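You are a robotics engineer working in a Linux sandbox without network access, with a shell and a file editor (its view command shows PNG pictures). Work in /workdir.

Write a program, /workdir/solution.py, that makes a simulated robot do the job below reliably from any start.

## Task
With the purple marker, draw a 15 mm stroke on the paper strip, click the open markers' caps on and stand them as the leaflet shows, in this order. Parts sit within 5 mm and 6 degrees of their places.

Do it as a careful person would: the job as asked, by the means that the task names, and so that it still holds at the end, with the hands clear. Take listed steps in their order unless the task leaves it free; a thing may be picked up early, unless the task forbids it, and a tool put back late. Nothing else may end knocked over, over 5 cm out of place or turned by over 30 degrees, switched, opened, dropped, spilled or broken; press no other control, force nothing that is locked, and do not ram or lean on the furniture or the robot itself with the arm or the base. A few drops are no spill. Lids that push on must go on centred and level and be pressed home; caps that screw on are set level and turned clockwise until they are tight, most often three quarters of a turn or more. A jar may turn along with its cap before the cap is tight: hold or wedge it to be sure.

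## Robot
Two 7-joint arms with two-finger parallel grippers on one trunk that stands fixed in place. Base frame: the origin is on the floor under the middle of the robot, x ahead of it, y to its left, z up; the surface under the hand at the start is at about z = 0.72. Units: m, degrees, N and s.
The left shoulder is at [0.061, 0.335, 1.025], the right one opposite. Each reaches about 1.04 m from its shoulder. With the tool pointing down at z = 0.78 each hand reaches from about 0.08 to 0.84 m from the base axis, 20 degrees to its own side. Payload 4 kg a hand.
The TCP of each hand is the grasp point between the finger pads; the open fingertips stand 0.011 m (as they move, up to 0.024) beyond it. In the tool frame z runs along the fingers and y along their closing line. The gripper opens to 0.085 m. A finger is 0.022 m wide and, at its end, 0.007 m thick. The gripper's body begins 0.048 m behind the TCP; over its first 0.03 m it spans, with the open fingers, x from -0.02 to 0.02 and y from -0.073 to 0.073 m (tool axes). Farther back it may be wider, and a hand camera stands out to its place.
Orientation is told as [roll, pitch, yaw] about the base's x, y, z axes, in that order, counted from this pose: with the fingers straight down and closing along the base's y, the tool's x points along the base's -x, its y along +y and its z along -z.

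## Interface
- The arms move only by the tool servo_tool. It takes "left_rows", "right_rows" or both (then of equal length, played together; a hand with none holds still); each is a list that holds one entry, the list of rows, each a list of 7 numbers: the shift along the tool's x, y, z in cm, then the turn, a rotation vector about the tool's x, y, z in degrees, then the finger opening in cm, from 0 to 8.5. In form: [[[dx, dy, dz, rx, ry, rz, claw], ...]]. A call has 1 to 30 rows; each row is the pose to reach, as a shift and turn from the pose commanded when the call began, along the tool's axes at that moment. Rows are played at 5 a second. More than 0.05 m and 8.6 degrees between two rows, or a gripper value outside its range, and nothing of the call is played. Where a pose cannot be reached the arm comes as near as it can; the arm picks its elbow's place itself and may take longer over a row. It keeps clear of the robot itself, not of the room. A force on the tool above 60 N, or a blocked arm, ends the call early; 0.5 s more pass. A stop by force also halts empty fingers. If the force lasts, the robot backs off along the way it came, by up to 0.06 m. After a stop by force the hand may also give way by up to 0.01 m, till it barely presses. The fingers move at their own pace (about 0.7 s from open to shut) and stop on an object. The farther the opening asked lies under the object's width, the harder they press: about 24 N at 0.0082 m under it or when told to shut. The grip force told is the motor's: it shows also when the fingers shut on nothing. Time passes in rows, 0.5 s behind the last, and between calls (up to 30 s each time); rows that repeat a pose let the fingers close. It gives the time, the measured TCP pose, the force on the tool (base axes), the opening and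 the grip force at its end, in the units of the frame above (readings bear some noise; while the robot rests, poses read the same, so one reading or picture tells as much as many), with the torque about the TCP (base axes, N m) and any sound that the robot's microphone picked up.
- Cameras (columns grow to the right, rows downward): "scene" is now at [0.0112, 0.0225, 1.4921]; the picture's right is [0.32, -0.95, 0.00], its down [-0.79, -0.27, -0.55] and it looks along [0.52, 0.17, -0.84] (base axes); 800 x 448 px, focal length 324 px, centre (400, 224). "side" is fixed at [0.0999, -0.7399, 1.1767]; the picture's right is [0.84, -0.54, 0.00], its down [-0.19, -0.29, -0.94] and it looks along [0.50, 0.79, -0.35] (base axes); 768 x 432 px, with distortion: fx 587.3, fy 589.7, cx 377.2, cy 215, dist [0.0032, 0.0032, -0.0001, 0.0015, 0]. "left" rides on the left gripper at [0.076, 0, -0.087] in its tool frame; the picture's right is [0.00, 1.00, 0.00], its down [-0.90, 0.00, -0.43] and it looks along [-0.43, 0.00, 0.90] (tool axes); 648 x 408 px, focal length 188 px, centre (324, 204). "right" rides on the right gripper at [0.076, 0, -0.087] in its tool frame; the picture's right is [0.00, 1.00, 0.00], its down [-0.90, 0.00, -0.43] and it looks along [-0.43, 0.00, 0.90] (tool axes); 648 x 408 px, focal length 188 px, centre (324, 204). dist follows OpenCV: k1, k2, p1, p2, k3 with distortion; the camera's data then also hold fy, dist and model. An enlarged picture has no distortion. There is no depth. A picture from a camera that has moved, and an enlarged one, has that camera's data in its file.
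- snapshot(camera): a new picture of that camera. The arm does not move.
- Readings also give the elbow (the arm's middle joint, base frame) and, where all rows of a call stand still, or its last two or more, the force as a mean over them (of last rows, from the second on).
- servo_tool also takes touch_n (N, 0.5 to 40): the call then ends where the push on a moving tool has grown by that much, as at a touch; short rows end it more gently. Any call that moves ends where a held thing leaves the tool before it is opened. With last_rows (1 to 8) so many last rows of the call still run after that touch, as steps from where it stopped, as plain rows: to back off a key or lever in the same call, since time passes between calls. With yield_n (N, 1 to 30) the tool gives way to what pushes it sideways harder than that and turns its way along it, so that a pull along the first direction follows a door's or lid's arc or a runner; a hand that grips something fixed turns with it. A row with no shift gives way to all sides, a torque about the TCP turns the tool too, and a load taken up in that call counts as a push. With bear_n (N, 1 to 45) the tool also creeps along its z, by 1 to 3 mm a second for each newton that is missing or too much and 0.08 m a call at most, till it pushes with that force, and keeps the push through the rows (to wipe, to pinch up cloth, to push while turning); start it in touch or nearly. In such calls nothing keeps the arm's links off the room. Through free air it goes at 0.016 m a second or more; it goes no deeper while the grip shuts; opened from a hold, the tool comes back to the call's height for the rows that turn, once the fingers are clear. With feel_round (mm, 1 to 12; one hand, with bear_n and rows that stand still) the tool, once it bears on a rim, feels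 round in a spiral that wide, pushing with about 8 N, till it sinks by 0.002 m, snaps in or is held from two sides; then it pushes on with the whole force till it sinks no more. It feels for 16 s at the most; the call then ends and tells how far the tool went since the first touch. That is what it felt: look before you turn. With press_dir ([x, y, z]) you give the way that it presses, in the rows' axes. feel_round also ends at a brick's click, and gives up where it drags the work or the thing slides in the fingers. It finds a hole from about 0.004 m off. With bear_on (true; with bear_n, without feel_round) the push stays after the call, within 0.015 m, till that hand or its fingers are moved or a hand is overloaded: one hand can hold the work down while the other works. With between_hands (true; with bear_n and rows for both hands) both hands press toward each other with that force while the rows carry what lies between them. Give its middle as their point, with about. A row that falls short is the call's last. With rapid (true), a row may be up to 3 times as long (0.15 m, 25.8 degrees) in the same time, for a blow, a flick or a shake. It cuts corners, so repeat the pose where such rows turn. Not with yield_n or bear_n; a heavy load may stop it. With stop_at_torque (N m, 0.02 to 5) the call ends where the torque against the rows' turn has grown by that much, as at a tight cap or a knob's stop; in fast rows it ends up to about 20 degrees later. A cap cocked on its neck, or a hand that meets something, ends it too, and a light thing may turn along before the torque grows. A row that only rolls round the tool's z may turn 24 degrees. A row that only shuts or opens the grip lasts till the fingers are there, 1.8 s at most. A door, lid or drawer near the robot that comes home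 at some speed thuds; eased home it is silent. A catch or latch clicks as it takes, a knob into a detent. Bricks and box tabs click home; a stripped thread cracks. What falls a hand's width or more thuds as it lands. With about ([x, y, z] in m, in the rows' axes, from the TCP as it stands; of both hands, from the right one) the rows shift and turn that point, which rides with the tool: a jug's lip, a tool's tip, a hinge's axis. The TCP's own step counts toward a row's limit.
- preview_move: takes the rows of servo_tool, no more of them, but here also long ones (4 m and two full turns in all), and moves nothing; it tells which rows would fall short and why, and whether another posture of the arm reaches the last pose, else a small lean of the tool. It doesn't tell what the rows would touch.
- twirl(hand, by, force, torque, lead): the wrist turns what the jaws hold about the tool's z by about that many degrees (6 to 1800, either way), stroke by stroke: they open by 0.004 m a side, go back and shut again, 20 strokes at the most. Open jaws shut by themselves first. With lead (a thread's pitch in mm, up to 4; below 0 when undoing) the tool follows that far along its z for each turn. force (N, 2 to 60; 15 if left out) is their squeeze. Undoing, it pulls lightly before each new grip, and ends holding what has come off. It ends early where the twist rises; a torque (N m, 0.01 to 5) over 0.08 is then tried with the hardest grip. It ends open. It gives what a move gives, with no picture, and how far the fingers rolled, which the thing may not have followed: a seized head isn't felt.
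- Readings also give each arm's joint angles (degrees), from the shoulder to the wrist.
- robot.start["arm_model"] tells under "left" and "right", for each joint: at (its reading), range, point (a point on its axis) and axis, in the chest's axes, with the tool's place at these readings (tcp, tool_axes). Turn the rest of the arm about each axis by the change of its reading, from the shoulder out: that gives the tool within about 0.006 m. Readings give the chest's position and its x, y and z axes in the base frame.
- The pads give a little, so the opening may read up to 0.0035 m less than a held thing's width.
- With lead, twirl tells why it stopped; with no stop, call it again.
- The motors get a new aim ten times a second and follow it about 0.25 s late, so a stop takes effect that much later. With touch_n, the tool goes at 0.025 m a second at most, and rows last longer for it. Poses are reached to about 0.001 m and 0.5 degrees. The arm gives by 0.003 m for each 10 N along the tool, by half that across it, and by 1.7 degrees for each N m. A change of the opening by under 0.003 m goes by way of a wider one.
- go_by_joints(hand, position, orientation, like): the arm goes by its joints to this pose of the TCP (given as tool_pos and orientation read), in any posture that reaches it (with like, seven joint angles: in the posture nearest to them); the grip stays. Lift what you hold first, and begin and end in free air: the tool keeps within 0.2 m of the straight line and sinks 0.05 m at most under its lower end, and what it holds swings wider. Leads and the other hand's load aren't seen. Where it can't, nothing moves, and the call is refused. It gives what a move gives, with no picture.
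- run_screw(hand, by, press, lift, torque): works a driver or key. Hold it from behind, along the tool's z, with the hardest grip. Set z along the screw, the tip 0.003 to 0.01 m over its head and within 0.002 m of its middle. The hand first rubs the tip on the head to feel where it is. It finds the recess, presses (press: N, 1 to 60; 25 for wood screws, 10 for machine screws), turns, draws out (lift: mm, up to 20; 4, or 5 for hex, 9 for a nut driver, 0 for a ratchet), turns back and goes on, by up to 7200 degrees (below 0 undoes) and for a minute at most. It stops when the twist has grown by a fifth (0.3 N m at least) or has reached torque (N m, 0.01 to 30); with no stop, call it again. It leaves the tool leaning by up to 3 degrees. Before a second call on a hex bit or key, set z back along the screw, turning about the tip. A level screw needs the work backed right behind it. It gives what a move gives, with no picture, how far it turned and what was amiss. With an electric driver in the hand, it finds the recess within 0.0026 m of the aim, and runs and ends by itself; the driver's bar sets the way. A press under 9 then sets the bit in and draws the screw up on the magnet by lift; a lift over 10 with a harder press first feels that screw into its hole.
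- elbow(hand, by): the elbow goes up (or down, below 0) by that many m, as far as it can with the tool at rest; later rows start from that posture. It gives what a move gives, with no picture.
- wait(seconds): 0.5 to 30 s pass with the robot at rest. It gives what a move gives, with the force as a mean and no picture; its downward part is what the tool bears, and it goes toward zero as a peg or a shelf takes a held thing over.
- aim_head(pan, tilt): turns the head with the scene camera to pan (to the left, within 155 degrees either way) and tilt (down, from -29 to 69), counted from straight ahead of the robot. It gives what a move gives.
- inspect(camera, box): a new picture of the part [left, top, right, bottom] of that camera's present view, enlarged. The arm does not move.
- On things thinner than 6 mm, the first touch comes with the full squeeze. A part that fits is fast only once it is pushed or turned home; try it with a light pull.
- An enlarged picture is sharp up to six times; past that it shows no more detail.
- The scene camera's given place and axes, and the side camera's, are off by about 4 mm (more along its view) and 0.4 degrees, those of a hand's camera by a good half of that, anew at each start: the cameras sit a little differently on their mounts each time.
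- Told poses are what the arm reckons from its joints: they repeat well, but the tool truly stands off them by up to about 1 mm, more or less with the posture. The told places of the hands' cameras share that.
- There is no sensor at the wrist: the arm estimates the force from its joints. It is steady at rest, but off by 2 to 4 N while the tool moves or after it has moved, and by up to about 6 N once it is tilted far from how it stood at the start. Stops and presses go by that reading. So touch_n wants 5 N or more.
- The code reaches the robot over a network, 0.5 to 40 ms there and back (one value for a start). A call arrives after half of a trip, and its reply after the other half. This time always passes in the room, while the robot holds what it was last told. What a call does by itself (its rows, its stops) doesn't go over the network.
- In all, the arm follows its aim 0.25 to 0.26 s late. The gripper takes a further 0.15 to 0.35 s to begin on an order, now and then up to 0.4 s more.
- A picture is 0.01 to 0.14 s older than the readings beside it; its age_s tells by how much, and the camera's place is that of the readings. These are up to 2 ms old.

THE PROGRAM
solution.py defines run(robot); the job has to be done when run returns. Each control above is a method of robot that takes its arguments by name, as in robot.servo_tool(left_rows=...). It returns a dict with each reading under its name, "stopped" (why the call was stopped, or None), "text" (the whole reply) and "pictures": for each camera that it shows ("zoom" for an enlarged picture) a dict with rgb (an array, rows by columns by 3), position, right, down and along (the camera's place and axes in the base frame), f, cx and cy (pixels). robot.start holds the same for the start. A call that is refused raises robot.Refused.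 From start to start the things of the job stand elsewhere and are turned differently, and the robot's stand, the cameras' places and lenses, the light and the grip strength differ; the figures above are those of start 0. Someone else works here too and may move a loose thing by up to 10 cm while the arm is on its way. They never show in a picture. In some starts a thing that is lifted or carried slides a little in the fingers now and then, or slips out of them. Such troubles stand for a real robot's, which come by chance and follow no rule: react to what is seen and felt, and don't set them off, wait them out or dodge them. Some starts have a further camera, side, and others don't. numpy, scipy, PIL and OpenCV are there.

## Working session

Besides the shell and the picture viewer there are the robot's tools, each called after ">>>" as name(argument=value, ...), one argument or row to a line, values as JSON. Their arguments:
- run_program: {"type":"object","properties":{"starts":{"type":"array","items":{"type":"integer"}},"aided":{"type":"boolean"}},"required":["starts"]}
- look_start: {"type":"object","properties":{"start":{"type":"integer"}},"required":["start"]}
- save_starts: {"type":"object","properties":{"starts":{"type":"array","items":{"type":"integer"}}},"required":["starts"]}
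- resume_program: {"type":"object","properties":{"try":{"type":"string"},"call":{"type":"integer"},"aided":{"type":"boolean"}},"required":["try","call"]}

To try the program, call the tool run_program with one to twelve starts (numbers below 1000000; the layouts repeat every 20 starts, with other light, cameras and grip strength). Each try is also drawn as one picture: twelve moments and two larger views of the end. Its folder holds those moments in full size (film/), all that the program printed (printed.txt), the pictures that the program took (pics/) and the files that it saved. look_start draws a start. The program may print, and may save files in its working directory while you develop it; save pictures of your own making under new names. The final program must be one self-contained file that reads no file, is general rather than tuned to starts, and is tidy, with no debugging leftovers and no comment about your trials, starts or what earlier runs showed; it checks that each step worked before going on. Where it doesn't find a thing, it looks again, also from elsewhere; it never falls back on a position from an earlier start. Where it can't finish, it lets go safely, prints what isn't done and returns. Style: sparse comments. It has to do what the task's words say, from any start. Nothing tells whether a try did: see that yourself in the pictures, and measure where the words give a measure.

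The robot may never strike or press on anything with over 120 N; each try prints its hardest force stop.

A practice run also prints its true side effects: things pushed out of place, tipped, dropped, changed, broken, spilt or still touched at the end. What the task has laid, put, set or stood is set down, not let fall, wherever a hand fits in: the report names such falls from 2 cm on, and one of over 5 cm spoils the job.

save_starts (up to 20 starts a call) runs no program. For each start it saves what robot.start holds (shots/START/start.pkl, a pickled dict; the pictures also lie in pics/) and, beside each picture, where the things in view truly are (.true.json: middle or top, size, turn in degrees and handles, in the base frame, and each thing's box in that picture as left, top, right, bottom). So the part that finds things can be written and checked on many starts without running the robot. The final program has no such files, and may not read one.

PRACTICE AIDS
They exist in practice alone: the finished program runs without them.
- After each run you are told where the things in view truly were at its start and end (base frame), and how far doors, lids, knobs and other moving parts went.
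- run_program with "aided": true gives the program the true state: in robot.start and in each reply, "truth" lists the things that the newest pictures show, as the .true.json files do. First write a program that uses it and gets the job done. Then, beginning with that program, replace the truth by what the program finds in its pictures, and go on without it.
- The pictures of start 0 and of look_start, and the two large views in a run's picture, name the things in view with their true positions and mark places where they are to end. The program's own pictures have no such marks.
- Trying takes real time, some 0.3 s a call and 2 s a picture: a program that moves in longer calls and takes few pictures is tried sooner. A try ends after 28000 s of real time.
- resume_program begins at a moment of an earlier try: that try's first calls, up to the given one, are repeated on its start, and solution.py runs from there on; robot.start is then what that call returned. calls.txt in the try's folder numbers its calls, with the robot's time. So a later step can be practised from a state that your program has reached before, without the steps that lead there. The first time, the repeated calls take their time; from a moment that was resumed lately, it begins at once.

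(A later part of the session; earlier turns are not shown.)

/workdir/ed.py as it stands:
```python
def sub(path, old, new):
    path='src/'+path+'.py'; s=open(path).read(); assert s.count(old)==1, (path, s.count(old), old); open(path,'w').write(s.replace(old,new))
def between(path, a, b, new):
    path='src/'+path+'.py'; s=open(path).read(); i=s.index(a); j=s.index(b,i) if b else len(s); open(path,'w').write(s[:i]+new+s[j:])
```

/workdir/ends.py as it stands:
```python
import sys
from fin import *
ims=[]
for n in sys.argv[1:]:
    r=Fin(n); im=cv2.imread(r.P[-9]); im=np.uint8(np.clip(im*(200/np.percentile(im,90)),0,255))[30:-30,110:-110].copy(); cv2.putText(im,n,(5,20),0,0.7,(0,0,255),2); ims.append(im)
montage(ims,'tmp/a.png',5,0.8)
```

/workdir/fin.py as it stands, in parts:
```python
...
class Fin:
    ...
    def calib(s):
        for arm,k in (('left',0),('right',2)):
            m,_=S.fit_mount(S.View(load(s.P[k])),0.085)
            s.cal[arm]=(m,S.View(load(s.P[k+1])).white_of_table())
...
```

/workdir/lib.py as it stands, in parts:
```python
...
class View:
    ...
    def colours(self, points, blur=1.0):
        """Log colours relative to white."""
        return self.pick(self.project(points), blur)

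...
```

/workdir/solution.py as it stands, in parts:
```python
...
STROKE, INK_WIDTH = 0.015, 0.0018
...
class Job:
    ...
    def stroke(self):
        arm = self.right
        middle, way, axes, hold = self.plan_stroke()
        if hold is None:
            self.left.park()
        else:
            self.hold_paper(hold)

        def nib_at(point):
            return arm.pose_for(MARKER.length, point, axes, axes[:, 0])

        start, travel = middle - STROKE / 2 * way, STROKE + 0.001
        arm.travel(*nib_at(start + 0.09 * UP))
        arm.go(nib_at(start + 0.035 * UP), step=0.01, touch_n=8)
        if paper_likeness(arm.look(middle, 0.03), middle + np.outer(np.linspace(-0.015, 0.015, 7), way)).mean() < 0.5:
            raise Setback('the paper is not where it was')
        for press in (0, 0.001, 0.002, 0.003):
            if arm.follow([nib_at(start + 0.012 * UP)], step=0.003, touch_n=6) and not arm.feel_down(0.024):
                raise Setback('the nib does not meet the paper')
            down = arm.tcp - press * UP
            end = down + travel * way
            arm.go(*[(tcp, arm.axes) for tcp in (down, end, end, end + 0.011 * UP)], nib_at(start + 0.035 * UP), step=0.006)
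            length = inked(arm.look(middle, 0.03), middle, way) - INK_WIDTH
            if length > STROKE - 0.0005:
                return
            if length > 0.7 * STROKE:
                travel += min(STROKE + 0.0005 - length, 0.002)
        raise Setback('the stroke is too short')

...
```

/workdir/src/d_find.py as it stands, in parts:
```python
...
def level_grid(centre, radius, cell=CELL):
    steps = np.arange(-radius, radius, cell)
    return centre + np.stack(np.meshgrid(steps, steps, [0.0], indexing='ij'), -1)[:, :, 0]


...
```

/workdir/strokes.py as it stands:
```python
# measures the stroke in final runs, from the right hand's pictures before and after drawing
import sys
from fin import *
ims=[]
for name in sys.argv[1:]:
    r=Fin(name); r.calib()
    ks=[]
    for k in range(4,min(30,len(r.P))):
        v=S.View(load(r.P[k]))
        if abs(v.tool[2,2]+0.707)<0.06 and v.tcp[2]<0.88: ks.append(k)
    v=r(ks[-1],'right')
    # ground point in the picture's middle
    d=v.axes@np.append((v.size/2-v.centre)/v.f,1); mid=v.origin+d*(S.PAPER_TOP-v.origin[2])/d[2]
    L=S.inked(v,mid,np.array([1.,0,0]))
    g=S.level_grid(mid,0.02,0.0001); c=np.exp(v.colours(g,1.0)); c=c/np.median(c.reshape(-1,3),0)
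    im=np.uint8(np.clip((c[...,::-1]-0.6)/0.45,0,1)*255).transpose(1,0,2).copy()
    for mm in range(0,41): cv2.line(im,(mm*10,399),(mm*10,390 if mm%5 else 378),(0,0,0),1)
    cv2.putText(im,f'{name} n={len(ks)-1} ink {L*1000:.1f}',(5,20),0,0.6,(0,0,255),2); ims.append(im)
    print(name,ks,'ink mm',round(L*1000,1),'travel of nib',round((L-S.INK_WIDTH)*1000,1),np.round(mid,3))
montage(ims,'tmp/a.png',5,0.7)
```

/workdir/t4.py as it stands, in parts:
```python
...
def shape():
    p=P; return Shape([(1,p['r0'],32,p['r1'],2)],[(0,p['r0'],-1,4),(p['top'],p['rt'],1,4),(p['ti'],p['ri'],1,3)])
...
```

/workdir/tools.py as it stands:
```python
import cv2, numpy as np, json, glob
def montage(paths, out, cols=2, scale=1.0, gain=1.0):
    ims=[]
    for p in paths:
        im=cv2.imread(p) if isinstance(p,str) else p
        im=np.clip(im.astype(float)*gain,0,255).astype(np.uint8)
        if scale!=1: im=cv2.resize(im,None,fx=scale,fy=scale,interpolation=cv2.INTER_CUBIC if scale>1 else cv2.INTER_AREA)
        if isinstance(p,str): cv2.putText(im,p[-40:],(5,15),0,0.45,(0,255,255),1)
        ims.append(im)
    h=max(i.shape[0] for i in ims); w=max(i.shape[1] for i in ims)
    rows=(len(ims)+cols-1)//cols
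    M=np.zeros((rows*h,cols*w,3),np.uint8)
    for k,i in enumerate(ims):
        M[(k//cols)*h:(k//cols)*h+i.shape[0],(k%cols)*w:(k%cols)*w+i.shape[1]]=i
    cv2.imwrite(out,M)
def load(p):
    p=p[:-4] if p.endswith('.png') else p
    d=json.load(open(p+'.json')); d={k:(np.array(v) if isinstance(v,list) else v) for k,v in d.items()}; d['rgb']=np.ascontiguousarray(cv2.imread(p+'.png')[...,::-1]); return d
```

```bash
cd /workdir && python3 - <<'E'
from fin import *
ims=[]
for n,mid in (('038_start848923',[0.551,0.034,0.721]),('038_start739029',[0.741,-0.002,0.721])):
    r=Fin(n); r.calib()
    for k in (13,len(r.P)-9):
        v=r(k,'right' if k==13 else 'left'); g=S.level_grid(np.array(mid),0.02,0.0001); c=np.exp(v.colours(g,1.0)); c=c/np.median(c.reshape(-1,3),0)
        im=np.uint8(np.clip((c[...,::-1]-0.6)/0.45,0,1)*255).transpose(1,0,2).copy(); cv2.putText(im,f'{n} {k}',(5,20),0,0.6,(0,0,255),2); ims.append(im)
montage(ims,'tmp/a.png',4,1)
E
```

```text
(no output)
```

View /workdir/tmp/a.png

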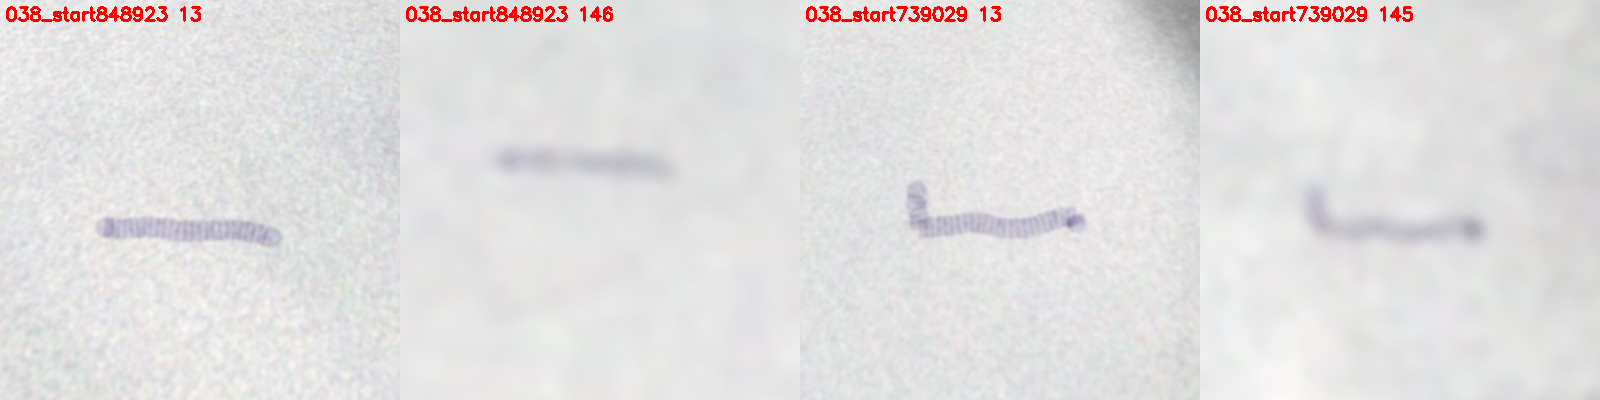

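```bash
cd /workdir && python3 - <<'E'
from ed import *
sub('g_job', "middle - STROKE / 2 * way, STROKE + 0.001\n", "middle - STROKE / 2 * way, STROKE + 0.0015\n")
sub('g_job', "if length > STROKE - 0.0005:", "if length >= STROKE:")
E
python3 strip.py; cp solution.py keep/final_041.py; diff keep/final_038.py solution.py
```

```text
unused {'__init__', '_'}
undefined set()
1267 lines; []
704a705,714
>     def feel_down(self, reach):
>         """Sink in small steps till the tool lags behind them, which shows a light touch better than the force does."""
>         step, lags = 0.0005, []
>         for sunk in np.arange(0, reach, step):
>             self.go((self.tcp - step * UP, self.axes), hold=2)
>             lags.append(self.reply[self.name + '_tool_pos'][2] + sunk)
>             if lags[-1] > min(lags) + 0.002:
>                 return True
>         return False
> 
1011c1021
<         start, travel = middle - STROKE / 2 * way, STROKE + 0.001
---
>         start, travel = middle - STROKE / 2 * way, STROKE + 0.0015
1016,1018c1026,1027
<         for press in (0.0006, 0.001, 0.002, 0.003):
<             if (arm.follow([nib_at(start + 0.012 * UP)], step=0.003, touch_n=6)
<                     and arm.follow([nib_at(start - 0.012 * UP)], step=0.001, touch_n=5)):
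---
>         for press in (0, 0.001, 0.002, 0.003):
>             if arm.follow([nib_at(start + 0.012 * UP)], step=0.003, touch_n=6) and not arm.feel_down(0.024):
1024c1033
<             if length > STROKE - 0.0005:
---
>             if length >= STROKE:
```

>>> run_program(
  starts=[282450,64931,796672,60013,328814,168195,362476,976297,460898,458039],
)

```text
start 282450: the program ran to its end; ended at 1316 s after 743 calls; force stops 0; side effects: none; picture: runs/041_start282450/film.png
truly, at the start (base frame, m): purple marker middle [0.518, -0.216, 0.738], turned -88.0 degrees; paper strip middle [0.625, -0.028, 0.726], its own corners [[0.476, 0.018, 0.72], [0.477, -0.075, 0.738], [0.774, -0.071, 0.741], [0.773, 0.023, 0.724]], 100% lying open; bamboo stand middle [0.572, 0.063, 0.745], turned -23.0 degrees; yellow marker middle [0.521, -0.309, 0.738], turned -88.0 degrees; orange marker middle [0.517, -0.154, 0.738], turned -88.0 degrees; pink marker middle [0.522, -0.371, 0.738], turned -89.0 degrees; lime marker middle [0.52, -0.278, 0.738], turned -89.0 degrees; teal marker middle [0.517, -0.185, 0.738], turned -89.0 degrees; brown marker middle [0.522, -0.339, 0.738], turned -88.0 degrees; grey marker middle [0.519, -0.247, 0.738], turned -88.0 degrees; yellow marker cap middle [0.502, 0.327, 0.745], turned -88.0 degrees; orange marker cap middle [0.547, 0.286, 0.745], turned -88.0 degrees; pink marker cap middle [0.5, 0.411, 0.745], turned -88.0 degrees; purple marker cap middle [0.545, 0.37, 0.745], turned -88.0 degrees; lime marker cap middle [0.503, 0.285, 0.745], turned -88.0 degrees; teal marker cap middle [0.544, 0.412, 0.745], turned -88.0 degrees
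truly, at the end (base frame, m): purple marker middle [0.64, 0.066, 0.796], turned 33.0 degrees; paper strip middle [0.626, -0.028, 0.727], its own corners [[0.476, 0.016, 0.72], [0.478, -0.076, 0.738], [0.775, -0.07, 0.743], [0.773, 0.023, 0.723]], 100% lying open; bamboo stand middle [0.572, 0.062, 0.745], turned -23.0 degrees; yellow marker middle [0.524, 0.114, 0.794], turned 33.0 degrees; orange marker middle [0.562, 0.098, 0.795], turned -14.0 degrees; pink marker middle [0.601, 0.082, 0.795], turned 9.0 degrees; lime marker middle [0.507, 0.072, 0.795], turned 10.0 degrees; teal marker middle [0.545, 0.055, 0.795], turned 9.0 degrees; brown marker middle [0.583, 0.04, 0.796], turned -36.0 degrees; grey marker middle [0.622, 0.024, 0.796], turned -14.0 degrees; yellow marker cap middle [0.524, 0.115, 0.849], turned -89.0 degrees; orange marker cap middle [0.562, 0.099, 0.85], turned -86.0 degrees; pink marker cap middle [0.6, 0.083, 0.851], turned -88.0 degrees; purple marker cap middle [0.639, 0.067, 0.851], turned -88.0 degrees; lime marker cap middle [0.506, 0.072, 0.85], turned -87.0 degrees; teal marker cap middle [0.544, 0.056, 0.851], turned -84.0 degrees
All done.

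start 64931: the program ran to its end; ended at 1359 s after 737 calls; force stops 0; side effects: none; picture: runs/041_start64931/film.png
truly, at the start (base frame, m): purple marker middle [0.454, -0.086, 0.738], turned -88.0 degrees; paper strip middle [0.575, 0.073, 0.724], its own corners [[0.426, 0.12, 0.722], [0.426, 0.026, 0.736], [0.723, 0.031, 0.742], [0.723, 0.122, 0.72]], 100% lying open; bamboo stand middle [0.496, 0.181, 0.745], turned -19.0 degrees; yellow marker middle [0.458, -0.179, 0.738], turned -88.0 degrees; orange marker middle [0.452, -0.024, 0.738], turned -88.0 degrees; pink marker middle [0.46, -0.241, 0.738], turned -88.0 degrees; lime marker middle [0.457, -0.148, 0.738], turned -88.0 degrees; teal marker middle [0.453, -0.055, 0.738], turned -88.0 degrees; brown marker middle [0.459, -0.209, 0.738], turned -88.0 degrees; grey marker middle [0.455, -0.117, 0.738], turned -88.0 degrees; yellow marker cap middle [0.431, 0.456, 0.745], turned -88.0 degrees; orange marker cap middle [0.476, 0.416, 0.745], turned -88.0 degrees; pink marker cap middle [0.427, 0.54, 0.745], turned -88.0 degrees; purple marker cap middle [0.473, 0.5, 0.745], turned -88.0 degrees; lime marker cap middle [0.432, 0.415, 0.745], turned -88.0 degrees; teal marker cap middle [0.471, 0.542, 0.745], turned -88.0 degrees
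truly, at the end (base frame, m): purple marker middle [0.565, 0.189, 0.796], turned 31.0 degrees; paper strip middle [0.575, 0.073, 0.724], its own corners [[0.426, 0.119, 0.722], [0.427, 0.025, 0.736], [0.723, 0.031, 0.743], [0.723, 0.122, 0.72]], 100% lying open; bamboo stand middle [0.496, 0.181, 0.744], turned -19.0 degrees; yellow marker middle [0.444, 0.229, 0.794], turned 33.0 degrees; orange marker middle [0.485, 0.216, 0.795], turned -12.0 degrees; pink marker middle [0.524, 0.202, 0.796], turned 8.0 degrees; lime marker middle [0.43, 0.185, 0.794], turned 10.0 degrees; teal marker middle [0.47, 0.172, 0.795], turned 9.0 degrees; brown marker middle [0.509, 0.159, 0.795], turned -36.0 degrees; grey marker middle [0.549, 0.146, 0.796], turned -14.0 degrees; yellow marker cap middle [0.444, 0.229, 0.85], turned -85.0 degrees; orange marker cap middle [0.484, 0.216, 0.85], turned -83.0 degrees; pink marker cap middle [0.523, 0.202, 0.851], turned -86.0 degrees; purple marker cap middle [0.564, 0.189, 0.852], turned -90.0 degrees; lime marker cap middle [0.429, 0.185, 0.849], turned -85.0 degrees; teal marker cap middle [0.469, 0.172, 0.85], turned -89.0 degrees
All done.

start 796672: the program ran to its end; ended at 1352 s after 740 calls; force stops 0; side effects: none; picture: runs/041_start796672/film.png
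truly, at the start (base frame, m): purple marker middle [0.549, -0.07, 0.738], turned -90.0 degrees; paper strip middle [0.675, 0.072, 0.726], its own corners [[0.527, 0.121, 0.72], [0.526, 0.029, 0.742], [0.823, 0.025, 0.737], [0.824, 0.119, 0.72]], 100% lying open; bamboo stand middle [0.644, 0.211, 0.743], turned 73.0 degrees; yellow marker middle [0.549, -0.163, 0.738], turned -90.0 degrees; orange marker middle [0.549, -0.008, 0.738], turned -90.0 degrees; pink marker middle [0.55, -0.225, 0.738], turned -90.0 degrees; lime marker middle [0.549, -0.132, 0.738], turned -90.0 degrees; teal marker middle [0.549, -0.039, 0.738], turned -90.0 degrees; brown marker middle [0.549, -0.192, 0.738], turned -90.0 degrees; grey marker middle [0.549, -0.101, 0.738], turned -90.0 degrees; yellow marker cap middle [0.545, 0.474, 0.745], turned -90.0 degrees; orange marker cap middle [0.589, 0.432, 0.745], turned -90.0 degrees; pink marker cap middle [0.545, 0.558, 0.745], turned -90.0 degrees; purple marker cap middle [0.589, 0.516, 0.745], turned -90.0 degrees; lime marker cap middle [0.545, 0.432, 0.745], turned -90.0 degrees; teal marker cap middle [0.589, 0.558, 0.745], turned -90.0 degrees
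truly, at the end (base frame, m): purple marker middle [0.634, 0.28, 0.794], turned 31.0 degrees; paper strip middle [0.675, 0.073, 0.726], its own corners [[0.528, 0.123, 0.72], [0.526, 0.031, 0.743], [0.823, 0.025, 0.737], [0.824, 0.119, 0.72]], 100% lying open; bamboo stand middle [0.644, 0.211, 0.743], turned 73.0 degrees; yellow marker middle [0.598, 0.16, 0.794], turned 33.0 degrees; orange marker middle [0.61, 0.2, 0.794], turned -13.0 degrees; pink marker middle [0.621, 0.241, 0.794], turned 12.0 degrees; lime marker middle [0.642, 0.147, 0.794], turned 55.0 degrees; teal marker middle [0.653, 0.187, 0.794], turned 9.0 degrees; brown marker middle [0.666, 0.227, 0.794], turned -36.0 degrees; grey marker middle [0.677, 0.267, 0.794], turned -14.0 degrees; yellow marker cap middle [0.597, 0.16, 0.849], turned -87.0 degrees; orange marker cap middle [0.609, 0.2, 0.849], turned -85.0 degrees; pink marker cap middle [0.621, 0.241, 0.849], turned -86.0 degrees; purple marker cap middle [0.633, 0.28, 0.849], turned -96.0 degrees; lime marker cap middle [0.641, 0.147, 0.85], turned -43.0 degrees; teal marker cap middle [0.653, 0.187, 0.85], turned -89.0 degrees
All done.

start 60013: the program ran to its end; ended at 1270 s after 736 calls; force stops 0; side effects: none; picture: runs/041_start60013/film.png
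truly, at the start (base frame, m): purple marker middle [0.598, -0.187, 0.738], turned -91.0 degrees; paper strip middle [0.725, -0.027, 0.724], its own corners [[0.576, 0.018, 0.722], [0.577, -0.075, 0.736], [0.874, -0.072, 0.733], [0.873, 0.023, 0.721]], 100% lying open; bamboo stand middle [0.596, 0.085, 0.743], turned -24.0 degrees; yellow marker middle [0.596, -0.28, 0.738], turned -91.0 degrees; orange marker middle [0.6, -0.125, 0.738], turned -91.0 degrees; pink marker middle [0.595, -0.342, 0.738], turned -91.0 degrees; lime marker middle [0.597, -0.249, 0.738], turned -91.0 degrees; teal marker middle [0.599, -0.156, 0.738], turned -91.0 degrees; brown marker middle [0.595, -0.309, 0.738], turned -91.0 degrees; grey marker middle [0.598, -0.218, 0.738], turned -91.0 degrees; yellow marker cap middle [0.609, 0.356, 0.745], turned -91.0 degrees; orange marker cap middle [0.652, 0.313, 0.745], turned -91.0 degrees; pink marker cap middle [0.611, 0.44, 0.745], turned -91.0 degrees; purple marker cap middle [0.654, 0.397, 0.745], turned -91.0 degrees; lime marker cap middle [0.608, 0.314, 0.745], turned -91.0 degrees; teal marker cap middle [0.655, 0.439, 0.745], turned -91.0 degrees
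truly, at the end (base frame, m): purple marker middle [0.665, 0.086, 0.794], turned 32.0 degrees; paper strip middle [0.726, -0.027, 0.724], its own corners [[0.576, 0.018, 0.722], [0.578, -0.075, 0.736], [0.875, -0.072, 0.732], [0.873, 0.023, 0.721]], 100% lying open; bamboo stand middle [0.596, 0.085, 0.743], turned -24.0 degrees; yellow marker middle [0.55, 0.137, 0.794], turned 30.0 degrees; orange marker middle [0.589, 0.12, 0.794], turned -13.0 degrees; pink marker middle [0.627, 0.103, 0.794], turned 9.0 degrees; lime marker middle [0.532, 0.095, 0.794], turned 10.0 degrees; teal marker middle [0.57, 0.079, 0.794], turned 8.0 degrees; brown marker middle [0.609, 0.06, 0.794], turned -12.0 degrees; grey marker middle [0.648, 0.044, 0.794], turned 10.0 degrees; yellow marker cap middle [0.55, 0.137, 0.849], turned -95.0 degrees; orange marker cap middle [0.589, 0.12, 0.849], turned -87.0 degrees; pink marker cap middle [0.627, 0.103, 0.849], turned -90.0 degrees; purple marker cap middle [0.665, 0.086, 0.849], turned -91.0 degrees; lime marker cap middle [0.532, 0.095, 0.849], turned -90.0 degrees; teal marker cap middle [0.57, 0.079, 0.849], turned -97.0 degrees
All done.

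start 328814: the program ran to its end; ended at 1264 s after 736 calls; force stops 0; side effects: none; picture: runs/041_start328814/film.png
truly, at the start (base frame, m): purple marker middle [0.531, -0.146, 0.738], turned -90.0 degrees; paper strip middle [0.675, 0.023, 0.724], its own corners [[0.526, 0.069, 0.72], [0.527, -0.024, 0.738], [0.824, -0.022, 0.733], [0.823, 0.073, 0.72]], 100% lying open; bamboo stand middle [0.561, 0.212, 0.743], turned 76.0 degrees; yellow marker middle [0.53, -0.239, 0.738], turned -90.0 degrees; orange marker middle [0.531, -0.084, 0.738], turned -90.0 degrees; pink marker middle [0.529, -0.301, 0.738], turned -91.0 degrees; lime marker middle [0.53, -0.208, 0.738], turned -91.0 degrees; teal marker middle [0.531, -0.115, 0.738], turned -91.0 degrees; brown marker middle [0.53, -0.269, 0.738], turned -91.0 degrees; grey marker middle [0.53, -0.177, 0.738], turned -90.0 degrees; yellow marker cap middle [0.534, 0.397, 0.745], turned -91.0 degrees; orange marker cap middle [0.577, 0.355, 0.745], turned -91.0 degrees; pink marker cap middle [0.534, 0.481, 0.745], turned -91.0 degrees; purple marker cap middle [0.578, 0.439, 0.745], turned -91.0 degrees; lime marker cap middle [0.533, 0.355, 0.745], turned -91.0 degrees; teal marker cap middle [0.578, 0.481, 0.745], turned -91.0 degrees
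truly, at the end (base frame, m): purple marker middle [0.548, 0.28, 0.794], turned 33.0 degrees; paper strip middle [0.675, 0.022, 0.724], its own corners [[0.526, 0.068, 0.72], [0.527, -0.025, 0.738], [0.824, -0.022, 0.733], [0.823, 0.072, 0.72]], 100% lying open; bamboo stand middle [0.561, 0.212, 0.743], turned 76.0 degrees; yellow marker middle [0.517, 0.158, 0.794], turned 32.0 degrees; orange marker middle [0.527, 0.198, 0.794], turned -12.0 degrees; pink marker middle [0.537, 0.239, 0.794], turned 12.0 degrees; lime marker middle [0.563, 0.146, 0.794], turned 11.0 degrees; teal marker middle [0.573, 0.187, 0.794], turned 9.0 degrees; brown marker middle [0.582, 0.228, 0.794], turned -35.0 degrees; grey marker middle [0.591, 0.269, 0.794], turned -12.0 degrees; yellow marker cap middle [0.517, 0.158, 0.849], turned -90.0 degrees; orange marker cap middle [0.527, 0.198, 0.849], turned -86.0 degrees; pink marker cap middle [0.537, 0.239, 0.849], turned -87.0 degrees; purple marker cap middle [0.548, 0.28, 0.849], turned -88.0 degrees; lime marker cap middle [0.563, 0.146, 0.849], turned -88.0 degrees; teal marker cap middle [0.573, 0.187, 0.849], turned -93.0 degrees
All done.

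start 168195: the program ran to its end; ended at 1276 s after 731 calls; force stops 0; side effects: none; picture: runs/041_start168195/film.png
truly, at the start (base frame, m): purple marker middle [0.568, -0.157, 0.738], turned -95.0 degrees; paper strip middle [0.724, 0.023, 0.724], its own corners [[0.575, 0.069, 0.72], [0.577, -0.024, 0.738], [0.874, -0.021, 0.735], [0.872, 0.073, 0.72]], 100% lying open; bamboo stand middle [0.606, 0.134, 0.743], turned -11.0 degrees; yellow marker middle [0.56, -0.25, 0.738], turned -95.0 degrees; orange marker middle [0.573, -0.095, 0.738], turned -95.0 degrees; pink marker middle [0.555, -0.311, 0.738], turned -95.0 degrees; lime marker middle [0.563, -0.219, 0.738], turned -95.0 degrees; teal marker middle [0.571, -0.126, 0.738], turned -95.0 degrees; brown marker middle [0.558, -0.279, 0.738], turned -95.0 degrees; grey marker middle [0.566, -0.188, 0.738], turned -95.0 degrees; yellow marker cap middle [0.612, 0.385, 0.745], turned -95.0 degrees; orange marker cap middle [0.652, 0.339, 0.745], turned -95.0 degrees; pink marker cap middle [0.619, 0.468, 0.745], turned -95.0 degrees; purple marker cap middle [0.66, 0.423, 0.745], turned -95.0 degrees; lime marker cap middle [0.609, 0.343, 0.745], turned -95.0 degrees; teal marker cap middle [0.663, 0.465, 0.745], turned -95.0 degrees
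truly, at the end (base frame, m): purple marker middle [0.673, 0.151, 0.794], turned 57.0 degrees; paper strip middle [0.725, 0.02, 0.724], its own corners [[0.576, 0.068, 0.72], [0.576, -0.025, 0.737], [0.873, -0.026, 0.736], [0.873, 0.068, 0.72]], 97% lying open; bamboo stand middle [0.606, 0.134, 0.743], turned -11.0 degrees; yellow marker middle [0.55, 0.174, 0.794], turned 31.0 degrees; orange marker middle [0.591, 0.166, 0.794], turned -14.0 degrees; pink marker middle [0.632, 0.159, 0.794], turned 9.0 degrees; lime marker middle [0.541, 0.129, 0.794], turned 7.0 degrees; teal marker middle [0.582, 0.121, 0.794], turned 9.0 degrees; brown marker middle [0.623, 0.114, 0.794], turned -36.0 degrees; grey marker middle [0.665, 0.105, 0.794], turned -15.0 degrees; yellow marker cap middle [0.55, 0.174, 0.849], turned -96.0 degrees; orange marker cap middle [0.591, 0.166, 0.849], turned -94.0 degrees; pink marker cap middle [0.632, 0.159, 0.849], turned -93.0 degrees; purple marker cap middle [0.673, 0.151, 0.849], turned -70.0 degrees; lime marker cap middle [0.541, 0.129, 0.849], turned -97.0 degrees; teal marker cap middle [0.582, 0.121, 0.849], turned -98.0 degrees
All done.

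start 362476: the program ran to its end; ended at 1294 s after 745 calls; force stops 0; side effects: none; picture: runs/041_start362476/film.png
truly, at the start (base frame, m): purple marker middle [0.529, -0.164, 0.738], turned -88.0 degrees; paper strip middle [0.625, 0.023, 0.724], its own corners [[0.476, 0.069, 0.72], [0.477, -0.024, 0.738], [0.774, -0.022, 0.733], [0.773, 0.073, 0.72]], 100% lying open; bamboo stand middle [0.492, 0.143, 0.743], turned 36.0 degrees; yellow marker middle [0.532, -0.257, 0.738], turned -88.0 degrees; orange marker middle [0.527, -0.102, 0.738], turned -88.0 degrees; pink marker middle [0.534, -0.319, 0.738], turned -88.0 degrees; lime marker middle [0.531, -0.226, 0.738], turned -88.0 degrees; teal marker middle [0.528, -0.133, 0.738], turned -88.0 degrees; brown marker middle [0.533, -0.286, 0.738], turned -88.0 degrees; grey marker middle [0.53, -0.195, 0.738], turned -88.0 degrees; yellow marker cap middle [0.509, 0.379, 0.745], turned -88.0 degrees; orange marker cap middle [0.554, 0.339, 0.745], turned -88.0 degrees; pink marker cap middle [0.506, 0.463, 0.745], turned -88.0 degrees; purple marker cap middle [0.552, 0.423, 0.745], turned -88.0 degrees; lime marker cap middle [0.51, 0.337, 0.745], turned -88.0 degrees; teal marker cap middle [0.55, 0.464, 0.745], turned -88.0 degrees
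truly, at the end (base frame, m): purple marker middle [0.527, 0.204, 0.794], turned 33.0 degrees; paper strip middle [0.625, 0.021, 0.724], its own corners [[0.476, 0.069, 0.72], [0.476, -0.024, 0.738], [0.773, -0.027, 0.733], [0.773, 0.068, 0.72]], 97% lying open; bamboo stand middle [0.492, 0.143, 0.743], turned 36.0 degrees; yellow marker middle [0.424, 0.129, 0.794], turned 32.0 degrees; orange marker middle [0.459, 0.155, 0.794], turned -11.0 degrees; pink marker middle [0.493, 0.18, 0.794], turned 11.0 degrees; lime marker middle [0.451, 0.092, 0.794], turned 9.0 degrees; teal marker middle [0.485, 0.117, 0.794], turned 8.0 degrees; brown marker middle [0.518, 0.142, 0.794], turned -37.0 degrees; grey marker middle [0.554, 0.166, 0.794], turned -15.0 degrees; yellow marker cap middle [0.424, 0.129, 0.849], turned -86.0 degrees; orange marker cap middle [0.459, 0.155, 0.849], turned -84.0 degrees; pink marker cap middle [0.493, 0.18, 0.849], turned -83.0 degrees; purple marker cap middle [0.527, 0.204, 0.849], turned -87.0 degrees; lime marker cap middle [0.451, 0.092, 0.849], turned -87.0 degrees; teal marker cap middle [0.485, 0.117, 0.849], turned -88.0 degrees
All done.

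start 976297: the program ran to its end; ended at 1323 s after 752 calls; force stops 0; side effects: none; picture: runs/041_start976297/film.png
truly, at the start (base frame, m): purple marker middle [0.527, -0.198, 0.738], turned -92.0 degrees; paper strip middle [0.675, -0.028, 0.724], its own corners [[0.525, 0.017, 0.722], [0.527, -0.076, 0.735], [0.824, -0.073, 0.733], [0.822, 0.022, 0.72]], 100% lying open; bamboo stand middle [0.548, 0.074, 0.743], turned -126.0 degrees; yellow marker middle [0.524, -0.291, 0.738], turned -92.0 degrees; orange marker middle [0.529, -0.136, 0.738], turned -92.0 degrees; pink marker middle [0.522, -0.353, 0.738], turned -92.0 degrees; lime marker middle [0.525, -0.26, 0.738], turned -92.0 degrees; teal marker middle [0.528, -0.167, 0.738], turned -92.0 degrees; brown marker middle [0.523, -0.32, 0.738], turned -92.0 degrees; grey marker middle [0.526, -0.229, 0.738], turned -92.0 degrees; yellow marker cap middle [0.541, 0.345, 0.745], turned -92.0 degrees; orange marker cap middle [0.584, 0.302, 0.745], turned -92.0 degrees; pink marker cap middle [0.544, 0.429, 0.745], turned -92.0 degrees; purple marker cap middle [0.586, 0.386, 0.745], turned -92.0 degrees; lime marker cap middle [0.54, 0.303, 0.745], turned -92.0 degrees; teal marker cap middle [0.588, 0.428, 0.745], turned -92.0 degrees
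truly, at the end (base frame, m): purple marker middle [0.535, 0.006, 0.794], turned 32.0 degrees; paper strip middle [0.675, -0.029, 0.724], its own corners [[0.526, 0.017, 0.722], [0.527, -0.076, 0.737], [0.824, -0.073, 0.733], [0.823, 0.022, 0.72]], 100% lying open; bamboo stand middle [0.549, 0.074, 0.743], turned -126.0 degrees; yellow marker middle [0.609, 0.108, 0.794], turned 33.0 degrees; orange marker middle [0.584, 0.074, 0.794], turned -14.0 degrees; pink marker middle [0.56, 0.041, 0.794], turned 8.0 degrees; lime marker middle [0.573, 0.135, 0.794], turned 11.0 degrees; teal marker middle [0.548, 0.101, 0.794], turned 9.0 degrees; brown marker middle [0.522, 0.068, 0.794], turned -36.0 degrees; grey marker middle [0.497, 0.033, 0.794], turned -16.0 degrees; yellow marker cap middle [0.609, 0.108, 0.849], turned -86.0 degrees; orange marker cap middle [0.584, 0.074, 0.849], turned -91.0 degrees; pink marker cap middle [0.56, 0.041, 0.849], turned -91.0 degrees; purple marker cap middle [0.535, 0.006, 0.849], turned -91.0 degrees; lime marker cap middle [0.573, 0.135, 0.849], turned -87.0 degrees; teal marker cap middle [0.548, 0.101, 0.849], turned -91.0 degrees
All done.

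start 460898: the program ran to its end; ended at 1306 s after 739 calls; force stops 0; side effects: none; picture: runs/041_start460898/film.png
truly, at the start (base frame, m): purple marker middle [0.6, -0.141, 0.738], turned -89.0 degrees; paper strip middle [0.725, 0.023, 0.724], its own corners [[0.576, 0.068, 0.722], [0.578, -0.025, 0.738], [0.875, -0.021, 0.734], [0.873, 0.074, 0.72]], 100% lying open; bamboo stand middle [0.607, 0.128, 0.743], turned 111.0 degrees; yellow marker middle [0.602, -0.234, 0.738], turned -89.0 degrees; orange marker middle [0.599, -0.079, 0.738], turned -89.0 degrees; pink marker middle [0.604, -0.296, 0.738], turned -89.0 degrees; lime marker middle [0.602, -0.203, 0.738], turned -89.0 degrees; teal marker middle [0.6, -0.11, 0.738], turned -89.0 degrees; brown marker middle [0.603, -0.263, 0.738], turned -89.0 degrees; grey marker middle [0.601, -0.172, 0.738], turned -89.0 degrees; yellow marker cap middle [0.586, 0.402, 0.745], turned -89.0 degrees; orange marker cap middle [0.631, 0.361, 0.745], turned -89.0 degrees; pink marker cap middle [0.584, 0.486, 0.745], turned -89.0 degrees; purple marker cap middle [0.629, 0.445, 0.745], turned -89.0 degrees; lime marker cap middle [0.587, 0.36, 0.745], turned -89.0 degrees; teal marker cap middle [0.628, 0.487, 0.745], turned -89.0 degrees
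truly, at the end (base frame, m): purple marker middle [0.557, 0.176, 0.794], turned 33.0 degrees; paper strip middle [0.725, 0.023, 0.724], its own corners [[0.576, 0.068, 0.722], [0.578, -0.025, 0.738], [0.875, -0.021, 0.734], [0.873, 0.074, 0.72]], 100% lying open; bamboo stand middle [0.607, 0.128, 0.743], turned 111.0 degrees; yellow marker middle [0.603, 0.059, 0.794], turned 8.0 degrees; orange marker middle [0.587, 0.098, 0.794], turned -12.0 degrees; pink marker middle [0.572, 0.137, 0.794], turned 9.0 degrees; lime marker middle [0.645, 0.075, 0.794], turned 10.0 degrees; teal marker middle [0.63, 0.115, 0.794], turned 9.0 degrees; brown marker middle [0.615, 0.153, 0.794], turned -13.0 degrees; grey marker middle [0.6, 0.193, 0.794], turned -12.0 degrees; yellow marker cap middle [0.603, 0.059, 0.849], turned -114.0 degrees; orange marker cap middle [0.587, 0.098, 0.849], turned -87.0 degrees; pink marker cap middle [0.572, 0.137, 0.849], turned -91.0 degrees; purple marker cap middle [0.557, 0.176, 0.849], turned -86.0 degrees; lime marker cap middle [0.645, 0.075, 0.849], turned -82.0 degrees; teal marker cap middle [0.63, 0.115, 0.849], turned -89.0 degrees
All done.

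start 458039: the program ran to its end; ended at 1252 s after 731 calls; force stops 0; side effects: none; picture: runs/041_start458039/film.png
truly, at the start (base frame, m): purple marker middle [0.635, -0.245, 0.738], turned -88.0 degrees; paper strip middle [0.725, -0.077, 0.724], its own corners [[0.576, -0.032, 0.72], [0.577, -0.124, 0.738], [0.874, -0.122, 0.733], [0.873, -0.027, 0.72]], 100% lying open; bamboo stand middle [0.642, 0.077, 0.744], turned 157.0 degrees; yellow marker middle [0.638, -0.338, 0.738], turned -88.0 degrees; orange marker middle [0.634, -0.183, 0.738], turned -88.0 degrees; pink marker middle [0.64, -0.4, 0.738], turned -88.0 degrees; lime marker middle [0.637, -0.307, 0.738], turned -88.0 degrees; teal marker middle [0.635, -0.214, 0.738], turned -88.0 degrees; brown marker middle [0.639, -0.367, 0.738], turned -88.0 degrees; grey marker middle [0.636, -0.275, 0.738], turned -88.0 degrees; yellow marker cap middle [0.619, 0.298, 0.745], turned -88.0 degrees; orange marker cap middle [0.664, 0.258, 0.745], turned -88.0 degrees; pink marker cap middle [0.616, 0.382, 0.745], turned -88.0 degrees; purple marker cap middle [0.662, 0.342, 0.745], turned -88.0 degrees; lime marker cap middle [0.62, 0.256, 0.745], turned -88.0 degrees; teal marker cap middle [0.66, 0.384, 0.745], turned -88.0 degrees
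truly, at the end (base frame, m): purple marker middle [0.571, 0.074, 0.794], turned 31.0 degrees; paper strip middle [0.725, -0.078, 0.724], its own corners [[0.576, -0.032, 0.72], [0.577, -0.125, 0.738], [0.874, -0.123, 0.733], [0.873, -0.028, 0.72]], 100% lying open; bamboo stand middle [0.642, 0.076, 0.744], turned 157.0 degrees; yellow marker middle [0.687, 0.025, 0.796], turned 30.0 degrees; orange marker middle [0.648, 0.042, 0.795], turned -13.0 degrees; pink marker middle [0.61, 0.058, 0.795], turned 10.0 degrees; lime marker middle [0.706, 0.066, 0.796], turned 8.0 degrees; teal marker middle [0.667, 0.083, 0.796], turned 8.0 degrees; brown marker middle [0.628, 0.1, 0.795], turned -36.0 degrees; grey marker middle [0.59, 0.117, 0.794], turned -13.0 degrees; yellow marker cap middle [0.686, 0.025, 0.851], turned -91.0 degrees; orange marker cap middle [0.647, 0.042, 0.851], turned -86.0 degrees; pink marker cap middle [0.609, 0.058, 0.85], turned -85.0 degrees; purple marker cap middle [0.571, 0.074, 0.849], turned -89.0 degrees; lime marker cap middle [0.705, 0.066, 0.852], turned -85.0 degrees; teal marker cap middle [0.666, 0.083, 0.851], turned -86.0 degrees
All done.
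```

```bash
cd /workdir && N="$(ls runs | grep -E '^041_')" && python3 strokes.py $N | cut -c1-70 && cp tmp/a.png tmp/b.png && python3 ends.py $N && python3 - <<'E'
import cv2,numpy as np
a,b=cv2.imread('tmp/a.png'),cv2.imread('tmp/b.png'); b=cv2.resize(b,None,fx=a.shape[1]/b.shape[1],fy=a.shape[1]/b.shape[1])[:, :a.shape[1]]
cv2.imwrite('tmp/a.png',np.vstack([b,a]))
E
```

```text
041_start168195 [12, 13] ink mm 17.0 travel of nib 15.2 [0.761 0.043 0
041_start282450 [12, 13] ink mm 17.8 travel of nib 16.0 [ 0.748 -0.011
041_start328814 [12, 13] ink mm 18.2 travel of nib 16.4 [0.709 0.04  0
041_start362476 [12, 13] ink mm 17.8 travel of nib 16.0 [0.67  0.045 0
041_start458039 [12, 13] ink mm 18.0 travel of nib 16.2 [ 0.757 -0.054
041_start460898 [12, 13] ink mm 17.5 travel of nib 15.7 [0.73  0.046 0
041_start60013 [12, 13] ink mm 17.8 travel of nib 16.0 [ 0.778 -0.008 
041_start64931 [12, 13] ink mm 17.8 travel of nib 16.0 [0.62  0.088 0.
041_start796672 [12, 13] ink mm 17.7 travel of nib 15.9 [0.706 0.089 0
041_start976297 [12, 13] ink mm 17.8 travel of nib 16.0 [ 0.744 -0.013
```

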